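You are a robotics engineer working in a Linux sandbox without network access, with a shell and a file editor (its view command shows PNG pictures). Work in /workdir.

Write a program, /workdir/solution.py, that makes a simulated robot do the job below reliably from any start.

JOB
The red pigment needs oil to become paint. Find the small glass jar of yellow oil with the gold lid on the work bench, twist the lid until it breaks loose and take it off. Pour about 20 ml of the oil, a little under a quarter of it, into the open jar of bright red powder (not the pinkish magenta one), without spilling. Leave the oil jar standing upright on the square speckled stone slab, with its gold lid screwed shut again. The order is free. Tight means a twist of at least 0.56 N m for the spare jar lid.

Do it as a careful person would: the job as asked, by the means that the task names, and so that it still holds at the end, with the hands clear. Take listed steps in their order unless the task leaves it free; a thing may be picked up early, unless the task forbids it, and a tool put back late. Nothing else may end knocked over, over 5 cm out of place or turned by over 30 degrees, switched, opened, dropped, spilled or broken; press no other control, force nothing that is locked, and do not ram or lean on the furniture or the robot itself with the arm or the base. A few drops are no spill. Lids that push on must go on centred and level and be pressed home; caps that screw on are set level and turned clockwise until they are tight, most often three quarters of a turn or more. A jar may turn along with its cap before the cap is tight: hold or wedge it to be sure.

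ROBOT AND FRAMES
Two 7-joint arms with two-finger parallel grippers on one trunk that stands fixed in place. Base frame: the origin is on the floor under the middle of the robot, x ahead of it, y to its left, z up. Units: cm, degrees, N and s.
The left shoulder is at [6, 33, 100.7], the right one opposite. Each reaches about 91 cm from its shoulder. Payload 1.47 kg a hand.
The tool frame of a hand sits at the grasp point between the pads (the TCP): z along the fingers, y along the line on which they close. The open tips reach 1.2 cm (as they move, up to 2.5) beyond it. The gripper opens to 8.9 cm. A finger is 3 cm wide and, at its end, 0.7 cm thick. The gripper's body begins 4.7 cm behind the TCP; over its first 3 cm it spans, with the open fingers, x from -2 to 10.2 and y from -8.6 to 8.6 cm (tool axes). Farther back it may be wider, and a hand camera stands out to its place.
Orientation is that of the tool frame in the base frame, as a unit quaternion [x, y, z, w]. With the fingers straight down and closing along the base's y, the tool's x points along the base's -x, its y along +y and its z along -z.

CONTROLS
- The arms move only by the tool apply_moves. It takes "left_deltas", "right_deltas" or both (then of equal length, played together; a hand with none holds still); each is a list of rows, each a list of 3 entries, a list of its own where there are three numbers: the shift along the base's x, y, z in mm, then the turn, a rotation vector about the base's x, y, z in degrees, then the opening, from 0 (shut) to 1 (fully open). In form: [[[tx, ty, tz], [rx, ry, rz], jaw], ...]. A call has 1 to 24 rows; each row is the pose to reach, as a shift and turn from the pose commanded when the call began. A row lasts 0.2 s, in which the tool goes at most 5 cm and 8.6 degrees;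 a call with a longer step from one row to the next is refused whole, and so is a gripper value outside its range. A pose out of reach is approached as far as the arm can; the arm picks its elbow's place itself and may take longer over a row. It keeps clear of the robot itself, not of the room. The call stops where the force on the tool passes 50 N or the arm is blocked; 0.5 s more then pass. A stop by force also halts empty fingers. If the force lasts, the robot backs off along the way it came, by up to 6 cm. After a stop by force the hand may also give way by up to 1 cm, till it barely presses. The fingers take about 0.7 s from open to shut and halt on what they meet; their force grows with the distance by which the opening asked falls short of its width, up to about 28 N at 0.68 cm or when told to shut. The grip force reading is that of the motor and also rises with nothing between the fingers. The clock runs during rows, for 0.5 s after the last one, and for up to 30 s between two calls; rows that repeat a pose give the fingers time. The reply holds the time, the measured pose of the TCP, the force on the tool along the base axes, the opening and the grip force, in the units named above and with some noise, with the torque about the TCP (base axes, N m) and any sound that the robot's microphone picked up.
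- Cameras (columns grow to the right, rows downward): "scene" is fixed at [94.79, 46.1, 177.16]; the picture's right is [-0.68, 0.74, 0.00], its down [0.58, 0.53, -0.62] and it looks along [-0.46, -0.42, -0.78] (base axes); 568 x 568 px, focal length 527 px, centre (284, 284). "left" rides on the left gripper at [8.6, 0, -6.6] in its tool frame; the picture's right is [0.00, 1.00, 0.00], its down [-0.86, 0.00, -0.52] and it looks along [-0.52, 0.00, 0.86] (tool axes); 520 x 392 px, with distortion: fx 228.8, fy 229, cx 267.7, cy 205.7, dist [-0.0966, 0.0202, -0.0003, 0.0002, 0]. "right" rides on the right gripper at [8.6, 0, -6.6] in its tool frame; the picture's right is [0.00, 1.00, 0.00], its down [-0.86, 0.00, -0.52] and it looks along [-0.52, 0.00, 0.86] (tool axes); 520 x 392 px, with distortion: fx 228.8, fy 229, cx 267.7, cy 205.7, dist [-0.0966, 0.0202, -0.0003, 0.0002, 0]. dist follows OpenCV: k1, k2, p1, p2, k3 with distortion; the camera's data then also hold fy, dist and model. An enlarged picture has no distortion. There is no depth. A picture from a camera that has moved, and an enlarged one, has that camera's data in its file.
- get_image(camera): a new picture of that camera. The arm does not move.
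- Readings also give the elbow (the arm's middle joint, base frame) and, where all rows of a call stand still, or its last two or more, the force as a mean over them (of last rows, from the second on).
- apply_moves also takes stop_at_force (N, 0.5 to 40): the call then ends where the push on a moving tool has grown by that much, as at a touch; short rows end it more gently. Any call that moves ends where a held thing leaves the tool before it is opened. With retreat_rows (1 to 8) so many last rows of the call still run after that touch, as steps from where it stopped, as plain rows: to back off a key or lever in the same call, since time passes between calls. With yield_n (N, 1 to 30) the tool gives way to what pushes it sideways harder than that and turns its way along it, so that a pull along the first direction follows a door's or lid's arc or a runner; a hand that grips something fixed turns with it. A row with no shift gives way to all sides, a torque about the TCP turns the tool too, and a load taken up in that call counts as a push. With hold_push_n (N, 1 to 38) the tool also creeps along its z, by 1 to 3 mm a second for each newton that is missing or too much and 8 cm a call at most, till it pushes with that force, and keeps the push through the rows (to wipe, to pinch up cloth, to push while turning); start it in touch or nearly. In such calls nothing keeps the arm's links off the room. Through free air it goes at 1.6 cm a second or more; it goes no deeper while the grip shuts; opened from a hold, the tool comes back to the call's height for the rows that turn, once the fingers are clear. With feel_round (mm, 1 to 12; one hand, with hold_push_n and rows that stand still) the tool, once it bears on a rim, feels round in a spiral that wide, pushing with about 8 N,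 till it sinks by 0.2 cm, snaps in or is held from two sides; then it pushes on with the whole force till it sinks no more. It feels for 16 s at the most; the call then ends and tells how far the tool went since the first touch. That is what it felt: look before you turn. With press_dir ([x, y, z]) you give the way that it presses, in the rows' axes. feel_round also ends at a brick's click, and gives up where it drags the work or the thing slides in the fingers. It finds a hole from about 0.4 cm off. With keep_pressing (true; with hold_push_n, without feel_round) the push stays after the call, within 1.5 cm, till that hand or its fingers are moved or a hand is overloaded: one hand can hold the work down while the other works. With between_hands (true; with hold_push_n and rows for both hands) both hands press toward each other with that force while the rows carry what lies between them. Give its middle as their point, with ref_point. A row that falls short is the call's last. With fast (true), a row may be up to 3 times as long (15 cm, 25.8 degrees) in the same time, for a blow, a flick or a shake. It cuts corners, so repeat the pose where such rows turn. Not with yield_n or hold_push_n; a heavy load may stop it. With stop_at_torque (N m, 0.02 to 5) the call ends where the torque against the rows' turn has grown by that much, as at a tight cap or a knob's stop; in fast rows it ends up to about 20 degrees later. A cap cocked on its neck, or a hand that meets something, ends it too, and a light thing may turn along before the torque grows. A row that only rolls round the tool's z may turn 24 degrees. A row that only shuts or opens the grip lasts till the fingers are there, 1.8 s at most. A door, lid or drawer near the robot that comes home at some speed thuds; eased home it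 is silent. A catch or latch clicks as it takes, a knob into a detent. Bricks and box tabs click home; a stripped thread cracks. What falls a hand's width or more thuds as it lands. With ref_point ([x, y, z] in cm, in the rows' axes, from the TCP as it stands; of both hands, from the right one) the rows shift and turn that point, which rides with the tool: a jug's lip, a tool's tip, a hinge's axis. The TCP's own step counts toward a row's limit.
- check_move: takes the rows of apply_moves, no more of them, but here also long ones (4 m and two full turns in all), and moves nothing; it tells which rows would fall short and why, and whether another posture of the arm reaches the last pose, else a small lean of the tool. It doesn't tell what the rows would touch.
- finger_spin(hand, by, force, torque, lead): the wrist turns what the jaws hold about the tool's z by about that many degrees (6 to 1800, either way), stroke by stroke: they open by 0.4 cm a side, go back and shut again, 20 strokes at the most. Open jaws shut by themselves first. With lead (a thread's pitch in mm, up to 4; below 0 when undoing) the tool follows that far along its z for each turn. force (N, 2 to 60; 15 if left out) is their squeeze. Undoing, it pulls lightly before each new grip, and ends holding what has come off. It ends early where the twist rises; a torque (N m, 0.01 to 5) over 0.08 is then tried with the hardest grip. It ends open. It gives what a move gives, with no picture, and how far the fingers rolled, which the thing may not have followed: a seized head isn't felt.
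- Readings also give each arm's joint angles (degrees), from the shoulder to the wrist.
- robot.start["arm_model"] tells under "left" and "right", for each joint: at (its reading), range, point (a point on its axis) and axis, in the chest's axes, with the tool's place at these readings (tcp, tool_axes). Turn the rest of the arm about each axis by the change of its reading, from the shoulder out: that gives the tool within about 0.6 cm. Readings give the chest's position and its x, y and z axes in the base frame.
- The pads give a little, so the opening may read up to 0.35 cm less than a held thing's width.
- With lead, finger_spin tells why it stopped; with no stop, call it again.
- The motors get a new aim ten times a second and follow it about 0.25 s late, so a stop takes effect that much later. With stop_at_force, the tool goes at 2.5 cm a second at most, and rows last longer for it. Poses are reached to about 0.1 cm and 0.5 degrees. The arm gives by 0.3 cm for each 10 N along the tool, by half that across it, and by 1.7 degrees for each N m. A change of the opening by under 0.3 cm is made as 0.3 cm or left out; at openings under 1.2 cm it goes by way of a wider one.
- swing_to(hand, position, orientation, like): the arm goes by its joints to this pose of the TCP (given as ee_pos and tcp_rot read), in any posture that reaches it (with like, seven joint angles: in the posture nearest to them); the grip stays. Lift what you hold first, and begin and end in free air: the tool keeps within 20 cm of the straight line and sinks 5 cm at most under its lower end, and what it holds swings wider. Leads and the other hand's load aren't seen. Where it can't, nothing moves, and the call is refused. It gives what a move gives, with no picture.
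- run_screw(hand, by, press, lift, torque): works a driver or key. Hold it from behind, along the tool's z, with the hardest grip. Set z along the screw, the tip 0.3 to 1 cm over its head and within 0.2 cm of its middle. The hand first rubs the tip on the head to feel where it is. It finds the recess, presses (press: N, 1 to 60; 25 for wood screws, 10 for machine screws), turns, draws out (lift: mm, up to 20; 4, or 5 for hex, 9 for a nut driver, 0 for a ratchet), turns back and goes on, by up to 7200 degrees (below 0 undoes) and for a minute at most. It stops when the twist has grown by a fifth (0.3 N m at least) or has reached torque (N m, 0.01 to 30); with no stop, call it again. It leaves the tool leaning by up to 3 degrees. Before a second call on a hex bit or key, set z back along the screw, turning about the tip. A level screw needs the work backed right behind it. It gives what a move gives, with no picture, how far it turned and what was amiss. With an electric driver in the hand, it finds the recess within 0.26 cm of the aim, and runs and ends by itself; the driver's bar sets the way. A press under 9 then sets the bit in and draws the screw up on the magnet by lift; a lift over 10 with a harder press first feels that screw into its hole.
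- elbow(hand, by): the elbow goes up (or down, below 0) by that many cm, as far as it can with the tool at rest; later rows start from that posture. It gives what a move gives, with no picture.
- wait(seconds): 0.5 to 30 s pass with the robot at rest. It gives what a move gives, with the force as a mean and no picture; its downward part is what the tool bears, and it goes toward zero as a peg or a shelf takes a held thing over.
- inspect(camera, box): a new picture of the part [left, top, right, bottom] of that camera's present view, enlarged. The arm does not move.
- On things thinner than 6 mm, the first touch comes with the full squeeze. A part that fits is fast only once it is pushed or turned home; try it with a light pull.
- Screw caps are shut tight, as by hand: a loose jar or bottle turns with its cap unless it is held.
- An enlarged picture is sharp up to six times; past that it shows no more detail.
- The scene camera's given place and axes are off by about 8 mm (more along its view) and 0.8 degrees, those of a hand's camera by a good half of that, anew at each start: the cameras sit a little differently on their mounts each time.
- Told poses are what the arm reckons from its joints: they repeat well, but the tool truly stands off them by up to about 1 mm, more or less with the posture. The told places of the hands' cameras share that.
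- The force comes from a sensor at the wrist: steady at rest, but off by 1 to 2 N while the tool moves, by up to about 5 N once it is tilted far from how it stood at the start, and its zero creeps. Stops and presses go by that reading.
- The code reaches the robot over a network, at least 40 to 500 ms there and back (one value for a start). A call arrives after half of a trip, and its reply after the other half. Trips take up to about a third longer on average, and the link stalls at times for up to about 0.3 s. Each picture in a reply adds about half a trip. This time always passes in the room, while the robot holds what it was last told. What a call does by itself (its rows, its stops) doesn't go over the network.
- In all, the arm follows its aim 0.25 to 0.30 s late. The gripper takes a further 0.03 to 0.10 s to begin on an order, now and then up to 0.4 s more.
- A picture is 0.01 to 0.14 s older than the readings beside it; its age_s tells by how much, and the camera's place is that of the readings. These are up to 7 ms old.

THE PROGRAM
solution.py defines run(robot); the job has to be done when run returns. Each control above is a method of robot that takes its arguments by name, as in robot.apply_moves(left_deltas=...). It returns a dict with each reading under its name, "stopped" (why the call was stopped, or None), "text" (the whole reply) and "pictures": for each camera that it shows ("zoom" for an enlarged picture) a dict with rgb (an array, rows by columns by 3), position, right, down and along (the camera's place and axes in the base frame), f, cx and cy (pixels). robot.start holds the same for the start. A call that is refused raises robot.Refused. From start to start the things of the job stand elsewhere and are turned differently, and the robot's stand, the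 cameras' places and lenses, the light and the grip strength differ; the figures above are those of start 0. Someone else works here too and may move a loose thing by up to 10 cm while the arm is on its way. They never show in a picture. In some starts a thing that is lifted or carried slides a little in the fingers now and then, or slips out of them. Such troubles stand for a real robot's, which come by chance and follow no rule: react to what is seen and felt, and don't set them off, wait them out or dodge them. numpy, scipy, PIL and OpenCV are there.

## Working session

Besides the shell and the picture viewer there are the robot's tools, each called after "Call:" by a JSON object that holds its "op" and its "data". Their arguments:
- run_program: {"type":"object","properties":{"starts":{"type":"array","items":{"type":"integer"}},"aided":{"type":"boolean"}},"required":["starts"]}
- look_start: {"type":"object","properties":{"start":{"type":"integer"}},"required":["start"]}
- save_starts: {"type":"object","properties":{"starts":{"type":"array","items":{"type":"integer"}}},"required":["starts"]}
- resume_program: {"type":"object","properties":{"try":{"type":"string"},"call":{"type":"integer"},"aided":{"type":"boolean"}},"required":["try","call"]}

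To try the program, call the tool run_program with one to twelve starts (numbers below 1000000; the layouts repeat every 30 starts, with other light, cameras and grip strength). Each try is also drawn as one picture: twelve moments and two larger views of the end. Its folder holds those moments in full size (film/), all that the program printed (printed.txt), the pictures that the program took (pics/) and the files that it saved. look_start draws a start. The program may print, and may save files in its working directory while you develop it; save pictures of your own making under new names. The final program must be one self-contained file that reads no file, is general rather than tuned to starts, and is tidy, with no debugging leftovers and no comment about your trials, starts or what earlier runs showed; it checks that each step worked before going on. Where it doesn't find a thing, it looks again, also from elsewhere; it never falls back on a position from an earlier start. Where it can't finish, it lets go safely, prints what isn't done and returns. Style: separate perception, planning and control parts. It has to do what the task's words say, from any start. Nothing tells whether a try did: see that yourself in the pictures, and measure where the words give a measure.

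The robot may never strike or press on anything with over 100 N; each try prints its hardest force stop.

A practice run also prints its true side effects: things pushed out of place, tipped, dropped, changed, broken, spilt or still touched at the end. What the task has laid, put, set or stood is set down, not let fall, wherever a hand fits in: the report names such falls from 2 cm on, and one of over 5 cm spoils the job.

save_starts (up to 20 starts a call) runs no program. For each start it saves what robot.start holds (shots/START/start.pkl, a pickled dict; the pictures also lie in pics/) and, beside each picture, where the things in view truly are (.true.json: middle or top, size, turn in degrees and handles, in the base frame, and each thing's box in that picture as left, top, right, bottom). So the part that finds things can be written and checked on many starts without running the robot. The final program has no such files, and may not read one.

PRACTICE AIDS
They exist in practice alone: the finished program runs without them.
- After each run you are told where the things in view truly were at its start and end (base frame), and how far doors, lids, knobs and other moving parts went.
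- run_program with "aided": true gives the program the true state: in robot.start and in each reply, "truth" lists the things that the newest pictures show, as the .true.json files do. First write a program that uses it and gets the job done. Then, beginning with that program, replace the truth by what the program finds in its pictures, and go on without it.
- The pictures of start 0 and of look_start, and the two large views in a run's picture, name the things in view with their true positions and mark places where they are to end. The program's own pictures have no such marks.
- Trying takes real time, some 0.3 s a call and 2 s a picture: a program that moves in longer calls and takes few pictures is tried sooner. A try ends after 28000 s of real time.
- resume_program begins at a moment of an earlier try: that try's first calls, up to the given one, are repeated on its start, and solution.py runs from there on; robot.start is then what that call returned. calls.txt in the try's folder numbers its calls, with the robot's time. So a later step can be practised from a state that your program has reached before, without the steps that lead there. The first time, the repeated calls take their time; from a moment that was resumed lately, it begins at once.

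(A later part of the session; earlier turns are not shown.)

Call:
{"op": "run_program", "data": {"starts": [15,16,18,19,20,21,23,24,26,27,29,28], "aided": true}}

```text
start 15: the program ran to its end; ended at 311 s after 235 calls; force stops 0; side effects: none; picture: runs/020_start15/film.png
truly, at the start (base frame, cm): spare jar middle [38.0, -19.7, 90.3], turned 63.0 degrees; red pigment jar middle [73.2, -23.3, 91.7], turned -90.0 degrees; granite grinding slab middle [71.5, 28.5, 87.0], turned -87.0 degrees; spare jar lid middle [38.0, -19.7, 94.3], turned 63.0 degrees
truly, at the end (base frame, cm): spare jar middle [71.0, 27.8, 92.3], turned 124.0 degrees; red pigment jar middle [73.2, -23.3, 91.7], turned -90.0 degrees; granite grinding slab middle [71.5, 28.5, 87.0], turned -87.0 degrees; spare jar lid middle [71.0, 27.8, 96.3], turned -179.0 degrees; porcelain muller middle [63.5, 46.0, 91.1], turned -90.0 degrees; pigment spoon middle [70.0, 12.5, 86.7], turned 5.0 degrees; left hot plate heat dial middle [89.9, 37.5, 90.3], turned to 210.0 degrees (shut 210.0, open 0.0); right hot plate heat dial middle [89.9, 17.5, 90.3], turned to 210.0 degrees (shut 210.0, open 0.0); dish of linseed oil middle [74.5, 46.5, 87.5], turned -90.0 degrees; water bath pan middle [97.7, 33.0, 97.6], turned -140.0 degrees; weighing dish middle [50.0, 44.0, 87.5], turned -90.0 degrees; open empty jar middle [85.5, 53.0, 90.3], turned -90.0 degrees; navy jar lid middle [73.4, -1.9, 86.5], turned -90.0 degrees; hot plate middle [102.5, 27.5, 90.2], turned -90.0 degrees; blue-stained jar lid middle [80.5, -2.6, 86.5], turned 90.0 degrees; mug of ochre chips middle [73.0, 65.0, 90.0], turned 110.0 degrees
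truly, parts that move: right hot plate heat dial turns from 210 (shut) to 0 (open) degrees: 210 at the start, 210 to 210 on the way, 210 at the end; left hot plate heat dial turns from 210 (shut) to 0 (open) degrees: 210 at the start, 210 to 210 on the way, 210 at the end
Poured 19.1 ml of oil so far.
All steps are done.
END calls 235 sim 309.6 real 1192 pics 88 {'get_image': 153, 'swing_to': 38, 'apply_moves': 862, 'inspect': 19, 'check_move': 1, 'wait': 107}

start 16: the program ran to its end; ended at 318 s after 238 calls; force stops 0; side effects: none; picture: runs/020_start16/film.png
truly, at the start (base frame, cm): spare jar middle [41.0, -6.9, 90.3], turned 57.0 degrees; red pigment jar middle [68.2, -18.3, 91.7], turned -90.0 degrees; granite grinding slab middle [66.5, 33.5, 87.0], turned -87.0 degrees; spare jar lid middle [41.0, -6.9, 94.3], turned 57.0 degrees
truly, at the end (base frame, cm): spare jar middle [64.8, 35.2, 92.3], turned 105.0 degrees; red pigment jar middle [68.2, -18.3, 91.7], turned -90.0 degrees; granite grinding slab middle [66.5, 33.5, 87.0], turned -87.0 degrees; spare jar lid middle [64.8, 35.2, 96.3], turned 163.0 degrees; porcelain muller middle [58.5, 51.0, 91.1], turned -90.0 degrees; dish of linseed oil middle [69.5, 51.5, 87.5], turned -90.0 degrees; left hot plate heat dial middle [84.9, 42.5, 90.3], turned to 210.0 degrees (shut 210.0, open 0.0); pigment spoon middle [65.0, 17.5, 86.7], turned 5.0 degrees; right hot plate heat dial middle [84.9, 22.5, 90.3], turned to 210.0 degrees (shut 210.0, open 0.0); weighing dish middle [45.0, 49.0, 87.5], turned -90.0 degrees; water bath pan middle [92.7, 38.0, 97.6], turned -140.0 degrees; open empty jar middle [80.5, 58.0, 90.3], turned -90.0 degrees; hot plate middle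 [97.5, 32.5, 90.2], turned -90.0 degrees; red-stained jar lid middle [64.7, -8.8, 86.5], turned 90.0 degrees; mug of ochre chips middle [68.0, 70.0, 90.0], turned 110.0 degrees; navy jar lid middle [68.4, 3.1, 86.5], turned -90.0 degrees
truly, parts that move: right hot plate heat dial turns from 210 (shut) to 0 (open) degrees: 210 at the start, 210 to 210 on the way, 210 at the end; left hot plate heat dial turns from 210 (shut) to 0 (open) degrees: 210 at the start, 210 to 210 on the way, 210 at the end
Poured 21.3 ml of oil so far.
All steps are done.
END calls 238 sim 315.6 real 1194 pics 88 {'get_image': 164, 'swing_to': 39, 'apply_moves': 858, 'inspect': 22, 'check_move': 3, 'wait': 97}

start 18: the program ran to its end; ended at 421 s after 235 calls; force stops 0; side effects: none; picture: runs/020_start18/film.png
truly, at the start (base frame, cm): spare jar middle [44.8, -2.6, 90.3], turned -22.0 degrees; red pigment jar middle [68.2, -28.3, 91.7], turned -90.0 degrees; granite grinding slab middle [66.5, 23.5, 87.0], turned -87.0 degrees; spare jar lid middle [44.8, -2.6, 94.3], turned -22.0 degrees
truly, at the end (base frame, cm): spare jar middle [65.6, 23.8, 92.3], turned 7.0 degrees; red pigment jar middle [68.2, -28.3, 91.7], turned -90.0 degrees; granite grinding slab middle [66.5, 23.5, 87.0], turned -87.0 degrees; spare jar lid middle [65.6, 23.8, 96.3], turned 66.0 degrees; porcelain muller middle [58.5, 41.0, 91.1], turned -90.0 degrees; pigment spoon middle [65.0, 7.5, 86.7], turned 5.0 degrees; left hot plate heat dial middle [84.9, 32.5, 90.3], turned to 210.0 degrees (shut 210.0, open 0.0); dish of linseed oil middle [69.5, 41.5, 87.5], turned -90.0 degrees; right hot plate heat dial middle [84.9, 12.5, 90.3], turned to 210.0 degrees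 (shut 210.0, open 0.0); water bath pan middle [92.7, 28.0, 97.6], turned -140.0 degrees; weighing dish middle [45.0, 39.0, 87.5], turned -90.0 degrees; open empty jar middle [80.5, 48.0, 90.3], turned -90.0 degrees; hot plate middle [97.5, 22.5, 90.2], turned -90.0 degrees; navy jar lid middle [68.4, -6.9, 86.5], turned -90.0 degrees; red-stained jar lid middle [64.7, -18.8, 86.5], turned 90.0 degrees; blue-stained jar lid middle [75.5, -7.6, 86.5], turned 90.0 degrees
truly, parts that move: right hot plate heat dial turns from 210 (shut) to 0 (open) degrees: 210 at the start, 210 to 210 on the way, 210 at the end; left hot plate heat dial turns from 210 (shut) to 0 (open) degrees: 210 at the start, 210 to 210 on the way, 210 at the end
Poured 17.4 ml of oil so far.
Poured 20.4 ml of oil so far.
All steps are done.
END calls 235 sim 416.9 real 1347 pics 85 {'get_image': 217, 'swing_to': 27, 'apply_moves': 955, 'inspect': 24, 'check_move': 6, 'wait': 111}

start 19: the program ran to its end; ended at 361 s after 254 calls; force stops 0; side effects: none; picture: runs/020_start19/film.png
truly, at the start (base frame, cm): spare jar middle [49.6, -16.1, 90.3], turned -42.0 degrees; red pigment jar middle [73.2, -23.3, 91.7], turned -90.0 degrees; granite grinding slab middle [63.4, 26.5, 87.0], turned -2.0 degrees; spare jar lid middle [49.6, -16.1, 94.3], turned -42.0 degrees
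truly, at the end (base frame, cm): spare jar middle [62.8, 26.6, 92.3], turned -10.0 degrees; red pigment jar middle [73.2, -23.3, 91.7], turned -90.0 degrees; granite grinding slab middle [63.4, 26.5, 87.0], turned -2.0 degrees; spare jar lid middle [62.8, 26.6, 96.3], turned 37.0 degrees; porcelain muller middle [63.5, 46.0, 91.1], turned -90.0 degrees; pigment spoon middle [70.0, 12.5, 86.7], turned 5.0 degrees; weighing dish middle [50.0, 44.0, 87.5], turned -90.0 degrees; dish of linseed oil middle [74.5, 46.5, 87.5], turned -90.0 degrees; right hot plate heat dial middle [89.9, 17.5, 90.3], turned to 210.0 degrees (shut 210.0, open 0.0); left hot plate heat dial middle [89.9, 37.5, 90.3], turned to 210.0 degrees (shut 210.0, open 0.0); navy jar lid middle [73.4, -1.9, 86.5], turned -90.0 degrees; open empty jar middle [85.5, 53.0, 90.3], turned -90.0 degrees; water bath pan middle [97.7, 33.0, 97.6], turned -140.0 degrees; blue-stained jar lid middle [80.5, -2.6, 86.5], turned 90.0 degrees; mortar middle [48.6, 61.0, 90.5], turned -60.0 degrees; red-stained jar lid middle [69.7, -13.8, 86.5], turned 90.0 degrees
truly, parts that move: right hot plate heat dial turns from 210 (shut) to 0 (open) degrees: 210 at the start, 210 to 210 on the way, 210 at the end; left hot plate heat dial turns from 210 (shut) to 0 (open) degrees: 210 at the start, 210 to 210 on the way, 210 at the end
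Poured 19.7 ml of oil so far.
  MOVED 225 323.0 spare jar [50.0, 13.8, 90.7] [49.8, 12.8, 90.3]
  MOVED 225 323.0 spare jar lid [49.5, 14.1, 94.7] [49.8, 12.8, 94.3]
All steps are done.
END calls 254 sim 358.7 real 1286 pics 96 {'get_image': 187, 'swing_to': 37, 'apply_moves': 930, 'inspect': 17, 'check_move': 1, 'wait': 101}

start 20: the program ran to its end; ended at 296 s after 231 calls; force stops 0; side effects: none; picture: runs/020_start20/film.png
truly, at the start (base frame, cm): spare jar middle [37.5, -26.3, 90.3], turned 153.0 degrees; red pigment jar middle [68.2, -28.3, 91.7], turned -90.0 degrees; granite grinding slab middle [60.1, 21.6, 87.0], turned -178.0 degrees; spare jar lid middle [37.5, -26.3, 94.3], turned 153.0 degrees
truly, at the end (base frame, cm): spare jar middle [60.4, 20.9, 92.3], turned -165.0 degrees; red pigment jar middle [68.2, -28.3, 91.7], turned -90.0 degrees; granite grinding slab middle [60.1, 21.6, 87.0], turned -178.0 degrees; spare jar lid middle [60.4, 20.9, 96.3], turned -101.0 degrees; pigment spoon middle [65.0, 7.5, 86.7], turned 5.0 degrees; porcelain muller middle [58.5, 41.0, 91.1], turned -90.0 degrees; dish of linseed oil middle [69.5, 41.5, 87.5], turned -90.0 degrees; right hot plate heat dial middle [84.9, 12.5, 90.3], turned to 210.0 degrees (shut 210.0, open 0.0); weighing dish middle [45.0, 39.0, 87.5], turned -90.0 degrees; left hot plate heat dial middle [84.9, 32.5, 90.3], turned to 210.0 degrees (shut 210.0, open 0.0); navy jar lid middle [68.4, -6.9, 86.5], turned -90.0 degrees; red-stained jar lid middle [64.7, -18.8, 86.5], turned 90.0 degrees; water bath pan middle [92.7, 28.0, 97.6], turned -140.0 degrees; open empty jar middle [80.5, 48.0, 90.3], turned -90.0 degrees; blue-stained jar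 lid middle [75.5, -7.6, 86.5], turned 90.0 degrees; violet pigment jar middle [72.0, -20.8, 91.7], turned -90.0 degrees
truly, parts that move: right hot plate heat dial turns from 210 (shut) to 0 (open) degrees: 210 at the start, 210 to 210 on the way, 210 at the end; left hot plate heat dial turns from 210 (shut) to 0 (open) degrees: 210 at the start, 210 to 210 on the way, 210 at the end
Poured 19.1 ml of oil so far.
All steps are done.
END calls 231 sim 294.3 real 1132 pics 88 {'get_image': 145, 'swing_to': 34, 'apply_moves': 833, 'inspect': 11, 'check_move': 2, 'wait': 96}

start 21: the program ran to its end; ended at 282 s after 210 calls; force stops 0; side effects: none; picture: runs/020_start21/film.png
truly, at the start (base frame, cm): spare jar middle [51.4, -31.2, 90.3], turned -34.0 degrees; red pigment jar middle [73.2, -18.3, 91.7], turned -90.0 degrees; granite grinding slab middle [69.0, 33.7, 87.0], turned -173.0 degrees; spare jar lid middle [51.4, -31.2, 94.3], turned -34.0 degrees
truly, at the end (base frame, cm): spare jar middle [68.7, 34.0, 92.3], turned 41.0 degrees; red pigment jar middle [73.2, -18.3, 91.7], turned -90.0 degrees; granite grinding slab middle [69.0, 33.7, 87.0], turned -173.0 degrees; spare jar lid middle [68.7, 34.0, 96.3], turned 97.0 degrees; porcelain muller middle [63.5, 51.0, 91.1], turned -90.0 degrees; pigment spoon middle [70.0, 17.5, 86.7], turned 5.0 degrees; dish of linseed oil middle [74.5, 51.5, 87.5], turned -90.0 degrees; left hot plate heat dial middle [89.9, 42.5, 90.3], turned to 210.0 degrees (shut 210.0, open 0.0); right hot plate heat dial middle [89.9, 22.5, 90.3], turned to 210.0 degrees (shut 210.0, open 0.0); weighing dish middle [50.0, 49.0, 87.5], turned -90.0 degrees; water bath pan middle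 [97.7, 38.0, 97.6], turned -140.0 degrees; open empty jar middle [85.5, 58.0, 90.3], turned -90.0 degrees; navy jar lid middle [73.4, 3.1, 86.5], turned -90.0 degrees; hot plate middle [102.5, 32.5, 90.2], turned -90.0 degrees; mug of ochre chips middle [73.0, 70.0, 90.0], turned 110.0 degrees; blue-stained jar lid middle [80.5, 2.4, 86.5], turned 90.0 degrees
truly, parts that move: right hot plate heat dial turns from 210 (shut) to 0 (open) degrees: 210 at the start, 210 to 210 on the way, 210 at the end; left hot plate heat dial turns from 210 (shut) to 0 (open) degrees: 210 at the start, 210 to 210 on the way, 210 at the end
Poured 21.6 ml of oil so far.
All steps are done.
END calls 210 sim 279.9 real 1082 pics 80 {'get_image': 141, 'swing_to': 36, 'apply_moves': 776, 'inspect': 13, 'check_move': 1, 'wait': 105}

start 23: the program ran to its end; ended at 236 s after 166 calls; force stops 0; side effects: none; picture: runs/020_start23/film.png
truly, at the start (base frame, cm): spare jar middle [43.5, -9.6, 90.3], turned -117.0 degrees; red pigment jar middle [46.9, -25.9, 91.7], turned 64.0 degrees; granite grinding slab middle [69.7, 29.6, 87.0], turned 93.0 degrees; spare jar lid middle [43.5, -9.6, 94.3], turned -117.0 degrees
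truly, at the end (base frame, cm): spare jar middle [46.0, 0.1, 90.3], turned -110.0 degrees; red pigment jar middle [46.9, -25.9, 91.7], turned 64.0 degrees; granite grinding slab middle [69.7, 29.6, 87.0], turned 93.0 degrees; spare jar lid middle [47.3, 17.9, 86.5], turned 35.0 degrees; pigment spoon middle [65.0, 12.5, 86.7], turned 5.0 degrees; red-stained jar lid middle [64.7, -13.8, 86.5], turned 90.0 degrees; weighing dish middle [45.0, 44.0, 87.5], turned -90.0 degrees; porcelain muller middle [58.5, 46.0, 91.1], turned -90.0 degrees; navy jar lid middle [68.4, -1.9, 86.5], turned -90.0 degrees; violet pigment jar middle [72.0, -15.8, 91.7], turned -90.0 degrees; pencil middle [67.1, -29.2, 86.3], turned 157.0 degrees; violet-stained jar lid middle [72.1, -8.2, 86.5], turned 90.0 degrees; lilac tissue middle [64.9, -35.3, 86.0], its own corners [[62.7, -27.6, 86.0], [57.6, -38.5, 86.0], [67.1, -42.9, 86.0], [72.2, -32.1, 86.0]], 100% lying open; white tissue middle [64.7, -37.4, 86.1], its own corners [[61.8, -30.0, 86.1], [57.7, -41.2, 86.0], [67.5, -44.8, 86.0], [71.6, -33.6, 86.2]], 100% lying open; blue-stained jar lid middle [75.5, -2.6, 86.5], turned 90.0 degrees; right hot plate heat dial middle [84.9, 17.5, 90.3], turned to 210.0 degrees (shut 210.0, open 0.0)
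truly, parts that move: right hot plate heat dial turns from 210 (shut) to 0 (open) degrees: 210 at the start, 210 to 210 on the way, 210 at the end
Stopped: the open jar was not found again.
Stopped: the open jar was not found again.
Stopped: the right hand stopped short: the pose is out of reach.
Not done: pour the oil; screw the lid shut; stand the jar on the slab.
END calls 166 sim 236.2 real 1039 pics 55 {'get_image': 117, 'swing_to': 34, 'apply_moves': 764, 'inspect': 8, 'check_move': 11, 'wait': 90}

start 24: the program ran to its end; ended at 325 s after 210 calls; force stops 0; side effects: none; picture: runs/020_start24/film.png
truly, at the start (base frame, cm): spare jar middle [53.7, -16.0, 90.3], turned -26.0 degrees; red pigment jar middle [68.2, -28.3, 91.7], turned -90.0 degrees; granite grinding slab middle [71.8, 24.4, 87.0], turned 85.0 degrees; spare jar lid middle [53.7, -16.0, 94.3], turned -26.0 degrees
truly, at the end (base frame, cm): spare jar middle [71.7, 23.6, 92.3], turned 21.0 degrees; red pigment jar middle [68.2, -28.3, 91.7], turned -90.0 degrees; granite grinding slab middle [71.8, 24.4, 87.0], turned 85.0 degrees; spare jar lid middle [71.7, 23.6, 96.3], turned 86.0 degrees; left hot plate heat dial middle [84.8, 32.5, 90.3], turned to 210.0 degrees (shut 210.0, open 0.0); right hot plate heat dial middle [84.8, 12.5, 90.3], turned to 210.0 degrees (shut 210.0, open 0.0); porcelain muller middle [58.5, 41.0, 91.1], turned -90.0 degrees; pigment spoon middle [65.0, 7.5, 86.7], turned 5.0 degrees; dish of linseed oil middle [69.5, 41.5, 87.5], turned -90.0 degrees; water bath pan middle [92.7, 28.1, 97.6], turned -140.0 degrees; open empty jar middle [80.5, 48.0, 90.3], turned -90.0 degrees; hot plate middle [97.5, 22.5, 90.2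], turned -90.0 degrees; weighing dish middle [45.0, 39.0, 87.5], turned -90.0 degrees; red-stained jar lid middle [64.7, -18.7, 86.5], turned 90.0 degrees; navy jar lid middle [68.4, -6.9, 86.5], turned -90.0 degrees; blue-stained jar lid middle [75.5, -7.6, 86.5], turned 90.0 degrees
truly, parts that move: right hot plate heat dial turns from 210 (shut) to 0 (open) degrees: 210 at the start, 210 to 210 on the way, 210 at the end; left hot plate heat dial turns from 210 (shut) to 0 (open) degrees: 210 at the start, 210 to 210 on the way, 210 at the end
Poured 18.2 ml of oil so far.
All steps are done.
END calls 210 sim 322.6 real 1203 pics 81 {'get_image': 182, 'swing_to': 47, 'apply_moves': 885, 'inspect': 19, 'check_move': 2, 'wait': 57}

start 26: the program ran to its end; ended at 293 s after 183 calls; force stops 0; side effects: none; picture: runs/020_start26/film.png
truly, at the start (base frame, cm): spare jar middle [47.4, 1.1, 90.3], turned -68.0 degrees; red pigment jar middle [73.2, -23.3, 91.7], turned -90.0 degrees; granite grinding slab middle [59.9, 26.9, 87.0], turned 83.0 degrees; spare jar lid middle [47.4, 1.1, 94.3], turned -69.0 degrees
truly, at the end (base frame, cm): spare jar middle [60.5, 25.5, 92.3], turned -39.0 degrees; red pigment jar middle [73.2, -23.3, 91.7], turned -90.0 degrees; granite grinding slab middle [59.9, 26.9, 87.0], turned 83.0 degrees; spare jar lid middle [60.5, 25.5, 96.3], turned 24.0 degrees; porcelain muller middle [63.5, 46.0, 91.1], turned -90.0 degrees; pigment spoon middle [70.0, 12.5, 86.7], turned 5.0 degrees; weighing dish middle [50.0, 44.0, 87.5], turned -90.0 degrees; dish of linseed oil middle [74.5, 46.5, 87.5], turned -90.0 degrees; right hot plate heat dial middle [89.8, 17.5, 90.3], turned to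 210.0 degrees (shut 210.0, open 0.0); left hot plate heat dial middle [89.8, 37.5, 90.3], turned to 210.0 degrees (shut 210.0, open 0.0); navy jar lid middle [73.4, -1.9, 86.5], turned -90.0 degrees; red-stained jar lid middle [69.7, -13.7, 86.5], turned 90.0 degrees; blue-stained jar lid middle [80.5, -2.6, 86.5], turned 90.0 degrees; mortar middle [48.6, 61.0, 90.5], turned -60.0 degrees; open empty jar middle [85.5, 53.0, 90.3], turned -90.0 degrees; pestle middle [45.7, 62.9, 95.4], turned -34.0 degrees
truly, parts that move: right hot plate heat dial turns from 210 (shut) to 0 (open) degrees: 210 at the start, 210 to 210 on the way, 210 at the end; left hot plate heat dial turns from 210 (shut) to 0 (open) degrees: 210 at the start, 210 to 210 on the way, 210 at the end
Poured 21.5 ml of oil so far.
All steps are done.
END calls 183 sim 290.0 real 1108 pics 66 {'get_image': 142, 'swing_to': 28, 'apply_moves': 787, 'inspect': 20, 'check_move': 3, 'wait': 120}

start 27: the program ran to its end; ended at 263 s after 203 calls; force stops 0; side effects: none; picture: runs/020_start27/film.png
truly, at the start (base frame, cm): spare jar middle [45.3, -17.1, 90.3], turned -53.0 degrees; red pigment jar middle [51.6, -37.2, 91.7], turned 80.0 degrees; granite grinding slab middle [59.3, 26.0, 87.0], turned 91.0 degrees; spare jar lid middle [45.3, -17.1, 94.3], turned -53.0 degrees
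truly, at the end (base frame, cm): spare jar middle [59.0, 24.0, 92.3], turned -10.0 degrees; red pigment jar middle [51.6, -37.2, 91.7], turned 80.0 degrees; granite grinding slab middle [59.3, 26.0, 87.0], turned 91.0 degrees; spare jar lid middle [59.0, 24.0, 96.3], turned 49.0 degrees; pigment spoon middle [65.0, 12.5, 86.7], turned 5.0 degrees; porcelain muller middle [58.5, 46.0, 91.1], turned -90.0 degrees; right hot plate heat dial middle [84.8, 17.5, 90.3], turned to 210.0 degrees (shut 210.0, open 0.0); weighing dish middle [45.0, 44.0, 87.5], turned -90.0 degrees; dish of linseed oil middle [69.5, 46.5, 87.5], turned -90.0 degrees; left hot plate heat dial middle [84.8, 37.5, 90.3], turned to 210.0 degrees (shut 210.0, open 0.0); navy jar lid middle [68.4, -1.9, 86.5], turned -90.0 degrees; red-stained jar lid middle [64.7, -13.7, 86.5], turned 90.0 degrees; blue-stained jar lid middle [75.5, -2.6, 86.5], turned 90.0 degrees; water bath pan middle [92.7, 33.1, 97.6], turned -140.0 degrees; violet pigment jar middle [72.0, -15.8, 91.7], turned -90.0 degrees; open empty jar middle [80.5, 53.0, 90.3], turned -90.0 degrees
truly, parts that move: right hot plate heat dial turns from 210 (shut) to 0 (open) degrees: 210 at the start, 210 to 210 on the way, 210 at the end; left hot plate heat dial turns from 210 (shut) to 0 (open) degrees: 210 at the start, 210 to 210 on the way, 210 at the end
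Poured 19.4 ml of oil so far.
All steps are done.
END calls 203 sim 261.5 real 1015 pics 77 {'get_image': 128, 'swing_to': 42, 'apply_moves': 743, 'inspect': 16, 'check_move': 1, 'wait': 75}

start 29: the program ran to its end; ended at 262 s after 205 calls; force stops 0; side effects: none; picture: runs/020_start29/film.png
truly, at the start (base frame, cm): spare jar middle [39.2, -2.5, 90.3], turned -46.0 degrees; red pigment jar middle [53.2, -27.1, 91.7], turned 132.0 degrees; granite grinding slab middle [74.0, 28.8, 87.0], turned 93.0 degrees; spare jar lid middle [39.2, -2.5, 94.3], turned -46.0 degrees
truly, at the end (base frame, cm): spare jar middle [76.0, 30.5, 92.3], turned -2.0 degrees; red pigment jar middle [53.2, -27.1, 91.7], turned 132.0 degrees; granite grinding slab middle [74.0, 28.8, 87.0], turned 93.0 degrees; spare jar lid middle [76.0, 30.5, 96.3], turned 48.0 degrees; porcelain muller middle [63.5, 46.0, 91.1], turned -90.0 degrees; dish of linseed oil middle [74.5, 46.5, 87.5], turned -90.0 degrees; left hot plate heat dial middle [89.9, 37.5, 90.3], turned to 210.0 degrees (shut 210.0, open 0.0); pigment spoon middle [70.0, 12.5, 86.7], turned 5.0 degrees; right hot plate heat dial middle [89.9, 17.5, 90.3], turned to 210.0 degrees (shut 210.0, open 0.0); weighing dish middle [50.0, 44.0, 87.5], turned -90.0 degrees; water bath pan middle [97.7, 33.0, 97.6], turned -140.0 degrees; open empty jar middle [85.5, 53.0, 90.3], turned -90.0 degrees; hot plate middle [102.5, 27.5, 90.2], turned -90.0 degrees; mug of ochre chips middle [73.0, 65.0, 90.0], turned 110.0 degrees; navy jar lid middle [73.4, -1.9, 86.5], turned -90.0 degrees; mortar middle [48.6, 61.0, 90.5], turned -60.0 degrees
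truly, parts that move: right hot plate heat dial turns from 210 (shut) to 0 (open) degrees: 210 at the start, 210 to 210 on the way, 210 at the end; left hot plate heat dial turns from 210 (shut) to 0 (open) degrees: 210 at the start, 210 to 210 on the way, 210 at the end
Poured 19.5 ml of oil so far.
All steps are done.
END calls 205 sim 261.0 real 1143 pics 74 {'get_image': 132, 'swing_to': 56, 'apply_moves': 818, 'inspect': 14, 'check_move': 1, 'wait': 111}

start 28: the program ran to its end; ended at 348 s after 195 calls; force stops 0; side effects: none; picture: runs/020_start28/film.png
truly, at the start (base frame, cm): spare jar middle [64.6, 3.7, 90.3], turned -20.0 degrees; red pigment jar middle [54.4, -6.5, 91.7], turned 82.0 degrees; granite grinding slab middle [70.1, 34.5, 87.0], turned -86.0 degrees
truly, at the end (base frame, cm): spare jar middle [69.6, 33.8, 92.3], turned 4.0 degrees; red pigment jar middle [54.4, -6.5, 91.7], turned 82.0 degrees; granite grinding slab middle [70.1, 34.5, 87.0], turned -86.0 degrees; spare jar lid middle [69.6, 33.8, 96.3], turned 63.0 degrees; porcelain muller middle [63.5, 51.0, 91.1], turned -90.0 degrees; pigment spoon middle [70.0, 17.5, 86.7], turned 5.0 degrees; left hot plate heat dial middle [89.9, 42.5, 90.3], turned to 210.0 degrees (shut 210.0, open 0.0); dish of linseed oil middle [74.5, 51.5, 87.5], turned -90.0 degrees; right hot plate heat dial middle [89.9, 22.5, 90.3], turned to 210.0 degrees (shut 210.0, open 0.0); weighing dish middle [50.0, 49.0, 87.5], turned -90.0 degrees; water bath pan middle [97.7, 38.0, 97.6], turned -140.0 degrees; open empty jar middle [85.5, 58.0, 90.3], turned -90.0 degrees; hot plate middle [102.5, 32.5, 90.2], turned -90.0 degrees; navy jar lid middle [73.4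, 3.1, 86.5], turned -90.0 degrees; mug of ochre chips middle [73.0, 70.0, 90.0], turned 110.0 degrees; blue-stained jar lid middle [80.5, 2.4, 86.5], turned 90.0 degrees
truly, parts that move: right hot plate heat dial turns from 210 (shut) to 0 (open) degrees: 210 at the start, 210 to 210 on the way, 210 at the end; left hot plate heat dial turns from 210 (shut) to 0 (open) degrees: 210 at the start, 210 to 210 on the way, 210 at the end
Poured 18.9 ml of oil so far.
All steps are done.
END calls 195 sim 344.1 real 1153 pics 71 {'get_image': 180, 'swing_to': 53, 'apply_moves': 816, 'inspect': 20, 'check_move': 1, 'wait': 74}
```

```bash
cd /workdir; awk '/_lay_lid_down -> True/{f=1} f' runs/020_start23/log.txt | grep -v "level 3\|level 2\|fit rim in firm" | cut -c1-210 | head -75
```

```text
  [76] _lay_lid_down -> True
[76 t=110.6] Holder.release
  [77] grip right 1 p [45.51 -0.7  90.73] w 8.87 g 0.0 F [-0.8, 1.9, 1.0] T [-0.13, 0.07, -0.27] J [  34    3   -1  152  160   59 -172] lid [47.3, 17.9, 86.5] 35.0 0 jar [46.   0.  90.3] -110.0
  [78] locate_jar rim in release at [46.09 -0.01 94.62] err [ 0.09 -0.01  0.02] lean 0.0 sup 0.79 m [-0.01  0.66 -0.34  0.13  0.26 -0.31]
[78 t=111.9] Holder.read_level
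  [81] locate_jar rim in read_level at [46.08 -0.05 94.57] err [ 0.08 -0.05 -0.03] lean 0.0 sup 1.00 m [-0.01  0.64 -0.34  0.08  0.25 -0.29]
  [84] locate_jar rim in read_level at [46.07 -0.05 94.6 ] err [ 0.07 -0.05 -0.  ] lean 0.0 sup 0.96 m [-0.01  0.63 -0.34  0.03  0.28 -0.29]
  [84] read_level -> 3.5400000000000436
[85 t=114.7] Holder.grip_again
  [90] grip right 0 p [45.55 -0.75 90.77] w 6.63 g 27.8 F [-0.6, 2.0, 1.2] T [-0.16, 0.09, -0.27] J [  33    3    0  152  160   59 -172] lid [47.3, 17.9, 86.5] 35.0 0 jar [46.1 -0.1 90.3] -110.0
  [92] locate_jar rim in _close at [46.12 -0.05 94.6 ] err [ 0.02  0.05 -0.  ] lean 0.0 sup 0.94 m [-0.01  0.63 -0.36 -0.02  0.31 -0.32]
[92 t=122.3] Pourer.pour_at 65.70394248642624 70.85454120879065
[92 t=122.3] Pourer._lifting_place Station(place=array([46.12, -0.05]), azimuth=50)
     93 check_move ["right hand would fall short: row 3, 4 (row 3: the arm would meet the robot's body; short by 8.3 cm and 0.0 degrees; another posture of the arm reaches the last pose)"]
     94 check_move ["right hand would fall short: row 3, 4 (row 3: the arm would meet the robot's body; short by 5.3 cm and 0.0 degrees; another posture of the arm reaches the last pose)"]
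     95 check_move ["right hand would fall short: row 3, 4 (row 3: the arm would meet the robot's body; short by 6.7 cm and 0.0 degrees; another posture of the arm reaches the last pose)"]
     96 check_move ["right hand would fall short: row 3 (row 3: the arm would meet the robot's body; short by 2.5 cm and 0.0 degrees; another posture of the arm reaches the last pose)"]
     97 check_move ["right hand would fall short: row 3, 4 (row 3: the arm would meet the robot's body; short by 4.5 cm and 0.0 degrees; another posture of the arm reaches the last pose)"]
     98 check_move ["right hand would fall short: row 3, 4 (row 3: the arm would meet the robot's body; short by 6.7 cm and 0.0 degrees; another posture of the arm reaches the last pose)"]
  [99] _lifting_place -> [42. -6.]
[99 t=122.3] Holder.carry_to [42. -6.]
[103 t=129.7] Pourer._lift
  [105] _lift -> True
[105 t=134.9] Pourer._aim
  [110] fit red in _see_red_jar at [ 47.04 -25.76  85.88] err [ 0.14  0.14 -0.12] lean 0.0 sup 0.95
  [113] _aim -> True
[113 t=143.1] Pourer._tip 65.70394248642624 70.85454120879065
  [121] wait 6 tilt 71.23 J [ 32 -41 -49 163  84  52 -66]
  [123] wait 1.5 tilt 45.19 J [ 28 -46 -41 164  83  45 -84]
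  [123] _tip -> 71.22935555433297
[123 t=164.3] Pourer._come_down
[128 t=174.9] Holder.carry_to [46.12 -0.05]
  [131] pour_at -> 71.22935555433297
[131 t=178.9] Holder.release
    STOP 132 apply_moves stopped in row 6 (right hand): the force on the tool changed by as much as was asked; the commanded pose now lies on the row's lin
  [133] grip right 1 p [45.57 -0.57 90.78] w 8.87 g 0.0 F [-0.5, 1.6, 1.1] T [-0.17, 0.1, -0.22] J [  28    3    5  152  160   58 -172] lid [47.3, 17.9, 86.5] 35.0 0 jar [46.   0.1 90.3] -110.0
  [134] locate_jar None m [-0.01  0.63 -0.36 -0.02  0.31 -0.32]
[134 t=182.4] Holder._seek_open_jar
  [137] fit rim in _seek_open_jar at [46.17  0.17 94.61] err [0.17 0.07 0.01] lean 0.0 sup 0.69
  [137] fit rim in _seek_open_jar at [46.18  0.17 94.61] err [0.18 0.07 0.01] lean 0.0 sup 0.75
  [137] fit rim in _seek_open_jar at [46.19  0.19 94.6 ] err [0.19 0.09 0.  ] lean 0.0 sup 0.73
  [137] fit rim in _seek_open_jar at [46.18  0.19 94.6 ] err [0.18 0.09 0.  ] lean 0.0 sup 0.71
  [137] fit rim in _seek_open_jar at [46.2   0.22 94.6 ] err [ 0.2   0.12 -0.  ] lean 0.0 sup 0.69
  [139] locate_jar None m [-0.01  0.63 -0.36 -0.02  0.31 -0.32]
  [142] fit rim in _seek_open_jar at [46.18  0.16 94.61] err [0.18 0.06 0.01] lean 0.0 sup 0.82
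  [142] fit rim in _seek_open_jar at [46.19  0.18 94.61] err [0.19 0.08 0.01] lean 0.0 sup 0.82
  [142] fit rim in _seek_open_jar at [46.19  0.16 94.61] err [0.19 0.06 0.01] lean 0.0 sup 0.84
  [142] fit rim in _seek_open_jar at [46.19  0.17 94.61] err [0.19 0.07 0.01] lean 0.0 sup 0.84
  [144] locate_jar None m [-0.01  0.63 -0.36 -0.02  0.31 -0.32]
  [147] fit rim in _seek_open_jar at [43.74 -2.48 94.6 ] err [-2.26 -2.58 -0.  ] lean 0.0 sup 0.56
  [147] fit rim in _seek_open_jar at [43.77 -2.45 94.59] err [-2.23 -2.55 -0.01] lean 0.0 sup 0.56
  [147] fit rim in _seek_open_jar at [43.95 -2.51 94.58] err [-2.05 -2.61 -0.02] lean 0.0 sup 0.57
Stopped: the open jar was not found again.
[147 t=204.5] Holder.release
  [148] grip right 1 p [37.95 -9.62 94.74] w 8.87 g 0.0 F [-0.6, 1.6, 1.1] T [-0.15, 0.11, -0.25] J [  24  -29    2  174  147   51 -161] lid [47.3, 17.9, 86.5] 35.0 0 jar [46.   0.1 90.3] -110.0
[148 t=207.2] Holder._seek_open_jar
  [151] fit rim in _seek_open_jar at [46.15  0.16 94.61] err [0.15 0.06 0.01] lean 0.0 sup 0.69
  [151] fit rim in _seek_open_jar at [46.17  0.18 94.6 ] err [0.17 0.08 0.  ] lean 0.0 sup 0.71
  [151] fit rim in _seek_open_jar at [46.15  0.16 94.61] err [0.15 0.06 0.01] lean 0.0 sup 0.65
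  [151] fit rim in _seek_open_jar at [46.16  0.17 94.61] err [0.16 0.07 0.01] lean 0.0 sup 0.67
  [153] locate_jar None m [-0.01  0.63 -0.36 -0.02  0.31 -0.32]
  [156] fit rim in _seek_open_jar at [46.16  0.14 94.61] err [0.16 0.04 0.01] lean 0.0 sup 0.86
  [156] fit rim in _seek_open_jar at [46.16  0.14 94.61] err [0.16 0.04 0.01] lean 0.0 sup 0.89
  [156] fit rim in _seek_open_jar at [46.16  0.13 94.61] err [0.16 0.03 0.01] lean 0.0 sup 0.88
  [156] fit rim in _seek_open_jar at [46.16  0.14 94.61] err [0.16 0.04 0.01] lean 0.0 sup 0.84
  [158] locate_jar None m [-0.01  0.63 -0.36 -0.02  0.31 -0.32]
Stopped: the open jar was not found again.
[161 t=227.9] Job.let_go
[161 t=227.9] Carrier.let_go
[161 t=227.9] Carrier.let_go
[161 t=227.9] Capper.let_go
  [162] grip left 1 p [47.36 17.9  92.14] w 8.87 g 0.0 F [-0.3, -0.1, -0.3] T [0.01, -0.05, 0.0] J [ 20  -3   0 128   0  55 106] lid [47.3, 17.9, 86.5] 35.0 0 jar [46.   0.1 90.3] -110.0
[164 t=233.8] Holder.let_go
  [165] grip right 1 p [37.95 -9.71 94.64] w 8.87 g 0.0 F [-0.8, 1.9, 1.3] T [-0.19, 0.12, -0.28] J [  23  -28    2  174  148   52 -161] lid [47.3, 17.9, 86.5] 35.0 0 jar [46.   0.1 90.3] -110.0
     166 apply_moves ["right hand out of reach, approached as far as the arm can: row 2 (row 2: the arm would meet the robot's body; short by 0.9 cm and 0.0 degrees)"]
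```

```bash
cd /workdir && awk '/_lid_is_home -> True/{f=1} f' runs/020_start19/log.txt | grep -v "fit lid in _slid\|locate_jar" | cut -c1-200 | head -40; grep -c SLIDE runs/020_*/log.txt; grep -h "_seek\|left the tool" runs/020_*/log.txt | grep -v "fit rim" | cut -c1-140
```

```text
  [185] _lid_is_home -> True
[185 t=271.3] Holder.let_go
  [186] grip right 1 p [45.79 -1.08 90.75] w 8.88 g 0.0 F [-0.2, 0.6, 0.3] T [-0.06, 0.01, -0.07] J [  17    6    6  149  135   63 -163] lid [46.1, -0.4, 94.3] 32.0 0 jar [46.1 -0.4 90.3] -14.0
[189 t=278.2] Carrier.bring
  [193] look red 0.7 slab 1.5
  [194] fit lid in _see_jar at [46.23 -0.47 94.16] err [ 0.13 -0.07 -0.14] lean 0.0 sup 1.00
[194 t=281.2] Carrier._grasp
  [201] grip left 0 p [46.13 -0.43 92.05] w 6.52 g 28.4 F [0.1, -0.2, 0.2] T [0.01, -0.01, -0.01] J [ 25   4  14 126  -1  36   1] lid [46.1, -0.5, 94.3] 32.0 0 jar [46.1 -0.5 90.3] -14.0
  [202] _grasp -> True
[202 t=293.9] Carrier._carry
  SLIDE 204 297.9 left spare jar [-0.9   0.02  1.48] tilt 3 w 6.52 z [85.9, 95.0]
[205 t=297.9] Carrier._seek_even_ground [array([46.08, -0.43])] 87.8
[205 t=297.9] Carrier._set_down
    STOP 206 apply_moves stopped in row 2 (left hand): the force on the tool changed by as much as was asked; the commanded pose now lies on the row's line
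  [207] grip left 1 p [51.15  8.17 93.91] w 8.88 g 0.1 F [0.1, -0.3, 0.0] T [0.03, 0.01, 0.0] J [ 20   1   9 126   0  38   0] lid [50.6, 8.1, 94.3] 41.0 0 jar [50.6  8.1 90.3] -6.0
  [212] look red 0.7 slab 0.7
  [213] fit lid in _see_jar at [50.72  8.16 94.28] err [ 0.12  0.06 -0.02] lean 0.0 sup 1.00
[213 t=303.7] Carrier._grasp
  [220] grip left 0 p [50.67  8.13 92.09] w 6.57 g 28.4 F [0.0, -0.1, 0.3] T [0.01, 0.0, -0.01] J [ 19   2  11 128  -1  35   0] lid [50.7, 8.1, 94.3] 41.0 0 jar [50.7  8.1 90.3] -5.0
  [221] _grasp -> True
[221 t=316.2] Carrier._carry
    STOP 223 apply_moves stopped in row 4 (left hand): the held thing left the tool; the commanded pose is now the measured one
[224 t=321.2] Carrier._seek_even_ground [array([50.64,  8.13])] 89.3
[224 t=321.2] Carrier._set_down
  MOVED 225 323.0 spare jar [50.0, 13.8, 90.7] [49.8, 12.8, 90.3]
  MOVED 225 323.0 spare jar lid [49.5, 14.1, 94.7] [49.8, 12.8, 94.3]
  [225] grip left 1 p [53.63 12.26 95.68] w 8.88 g 0.1 F [-0.1, 0.0, 0.1] T [-0.01, 0.0, -0.01] J [ 16   0   8 124   0  41   0] lid [49.8, 12.8, 94.3] 18.0 0 jar [49.8 12.8 90.3] -28.0
  [230] look red 0.7 slab 0.7
  [231] fit lid in _see_jar at [49.83 12.84 94.26] err [ 0.03  0.04 -0.04] lean 0.0 sup 1.00
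[231 t=325.9] Carrier._grasp
  [238] grip left 0 p [49.69 12.88 92.07] w 6.59 g 27.8 F [0.0, 0.0, 0.3] T [-0.01, 0.0, 0.0] J [ 17  -4   7 134   1  35  -1] lid [49.8, 12.8, 94.3] 18.0 0 jar [49.8 12.8 90.3] -28.0
  [239] _grasp -> True
[239 t=338.8] Carrier._carry
[246 t=351.1] Carrier._set_down
    STOP 247 apply_moves stopped in row 8 (left hand): the force on the tool changed by as much as was asked; the commanded pose now lies on the row's line
  [248] grip left 1 p [62.72 26.64 94.1 ] w 8.88 g 0.1 F [0.0, -0.2, 0.1] T [0.02, 0.01, 0.0] J [  8  11  -1 113   0  42   0] lid [62.8, 26.6, 96.3] 37.0 0 jar [62.8 26.6 92.3] -10.0
  [253] look red 0.7 slab 0.6
  [254] fit lid in _see_jar at [62.8  26.65 96.27] err [-0.    0.05 -0.03] lean 0.0 sup 1.00
[254 t=358.7] Job.let_go
[254 t=358.7] Carrier.let_go
runs/020_start15/log.txt:3
runs/020_start16/log.txt:5
runs/020_start18/log.txt:0
runs/020_start19/log.txt:3
runs/020_start20/log.txt:1
runs/020_start21/log.txt:0
runs/020_start23/log.txt:0
runs/020_start24/log.txt:0
runs/020_start26/log.txt:0
runs/020_start27/log.txt:0
runs/020_start28/log.txt:0
runs/020_start29/log.txt:2
[196 t=259.2] Carrier._seek_even_ground [array([46.24, -0.35]), array([47.45,  1.1 ]), array([48.67,  2.54]), array([49.88,  3.98]), array([
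[205 t=297.9] Carrier._seek_even_ground [array([46.08, -0.43])] 87.8
    STOP 223 apply_moves stopped in row 4 (left hand): the held thing left the tool; the commanded pose is now the measured one
[224 t=321.2] Carrier._seek_even_ground [array([50.64,  8.13])] 89.3
[20 t=21.8] Carrier._seek_even_ground [array([ 37.43, -26.43])] 87.8
[134 t=182.4] Holder._seek_open_jar
[148 t=207.2] Holder._seek_open_jar
```

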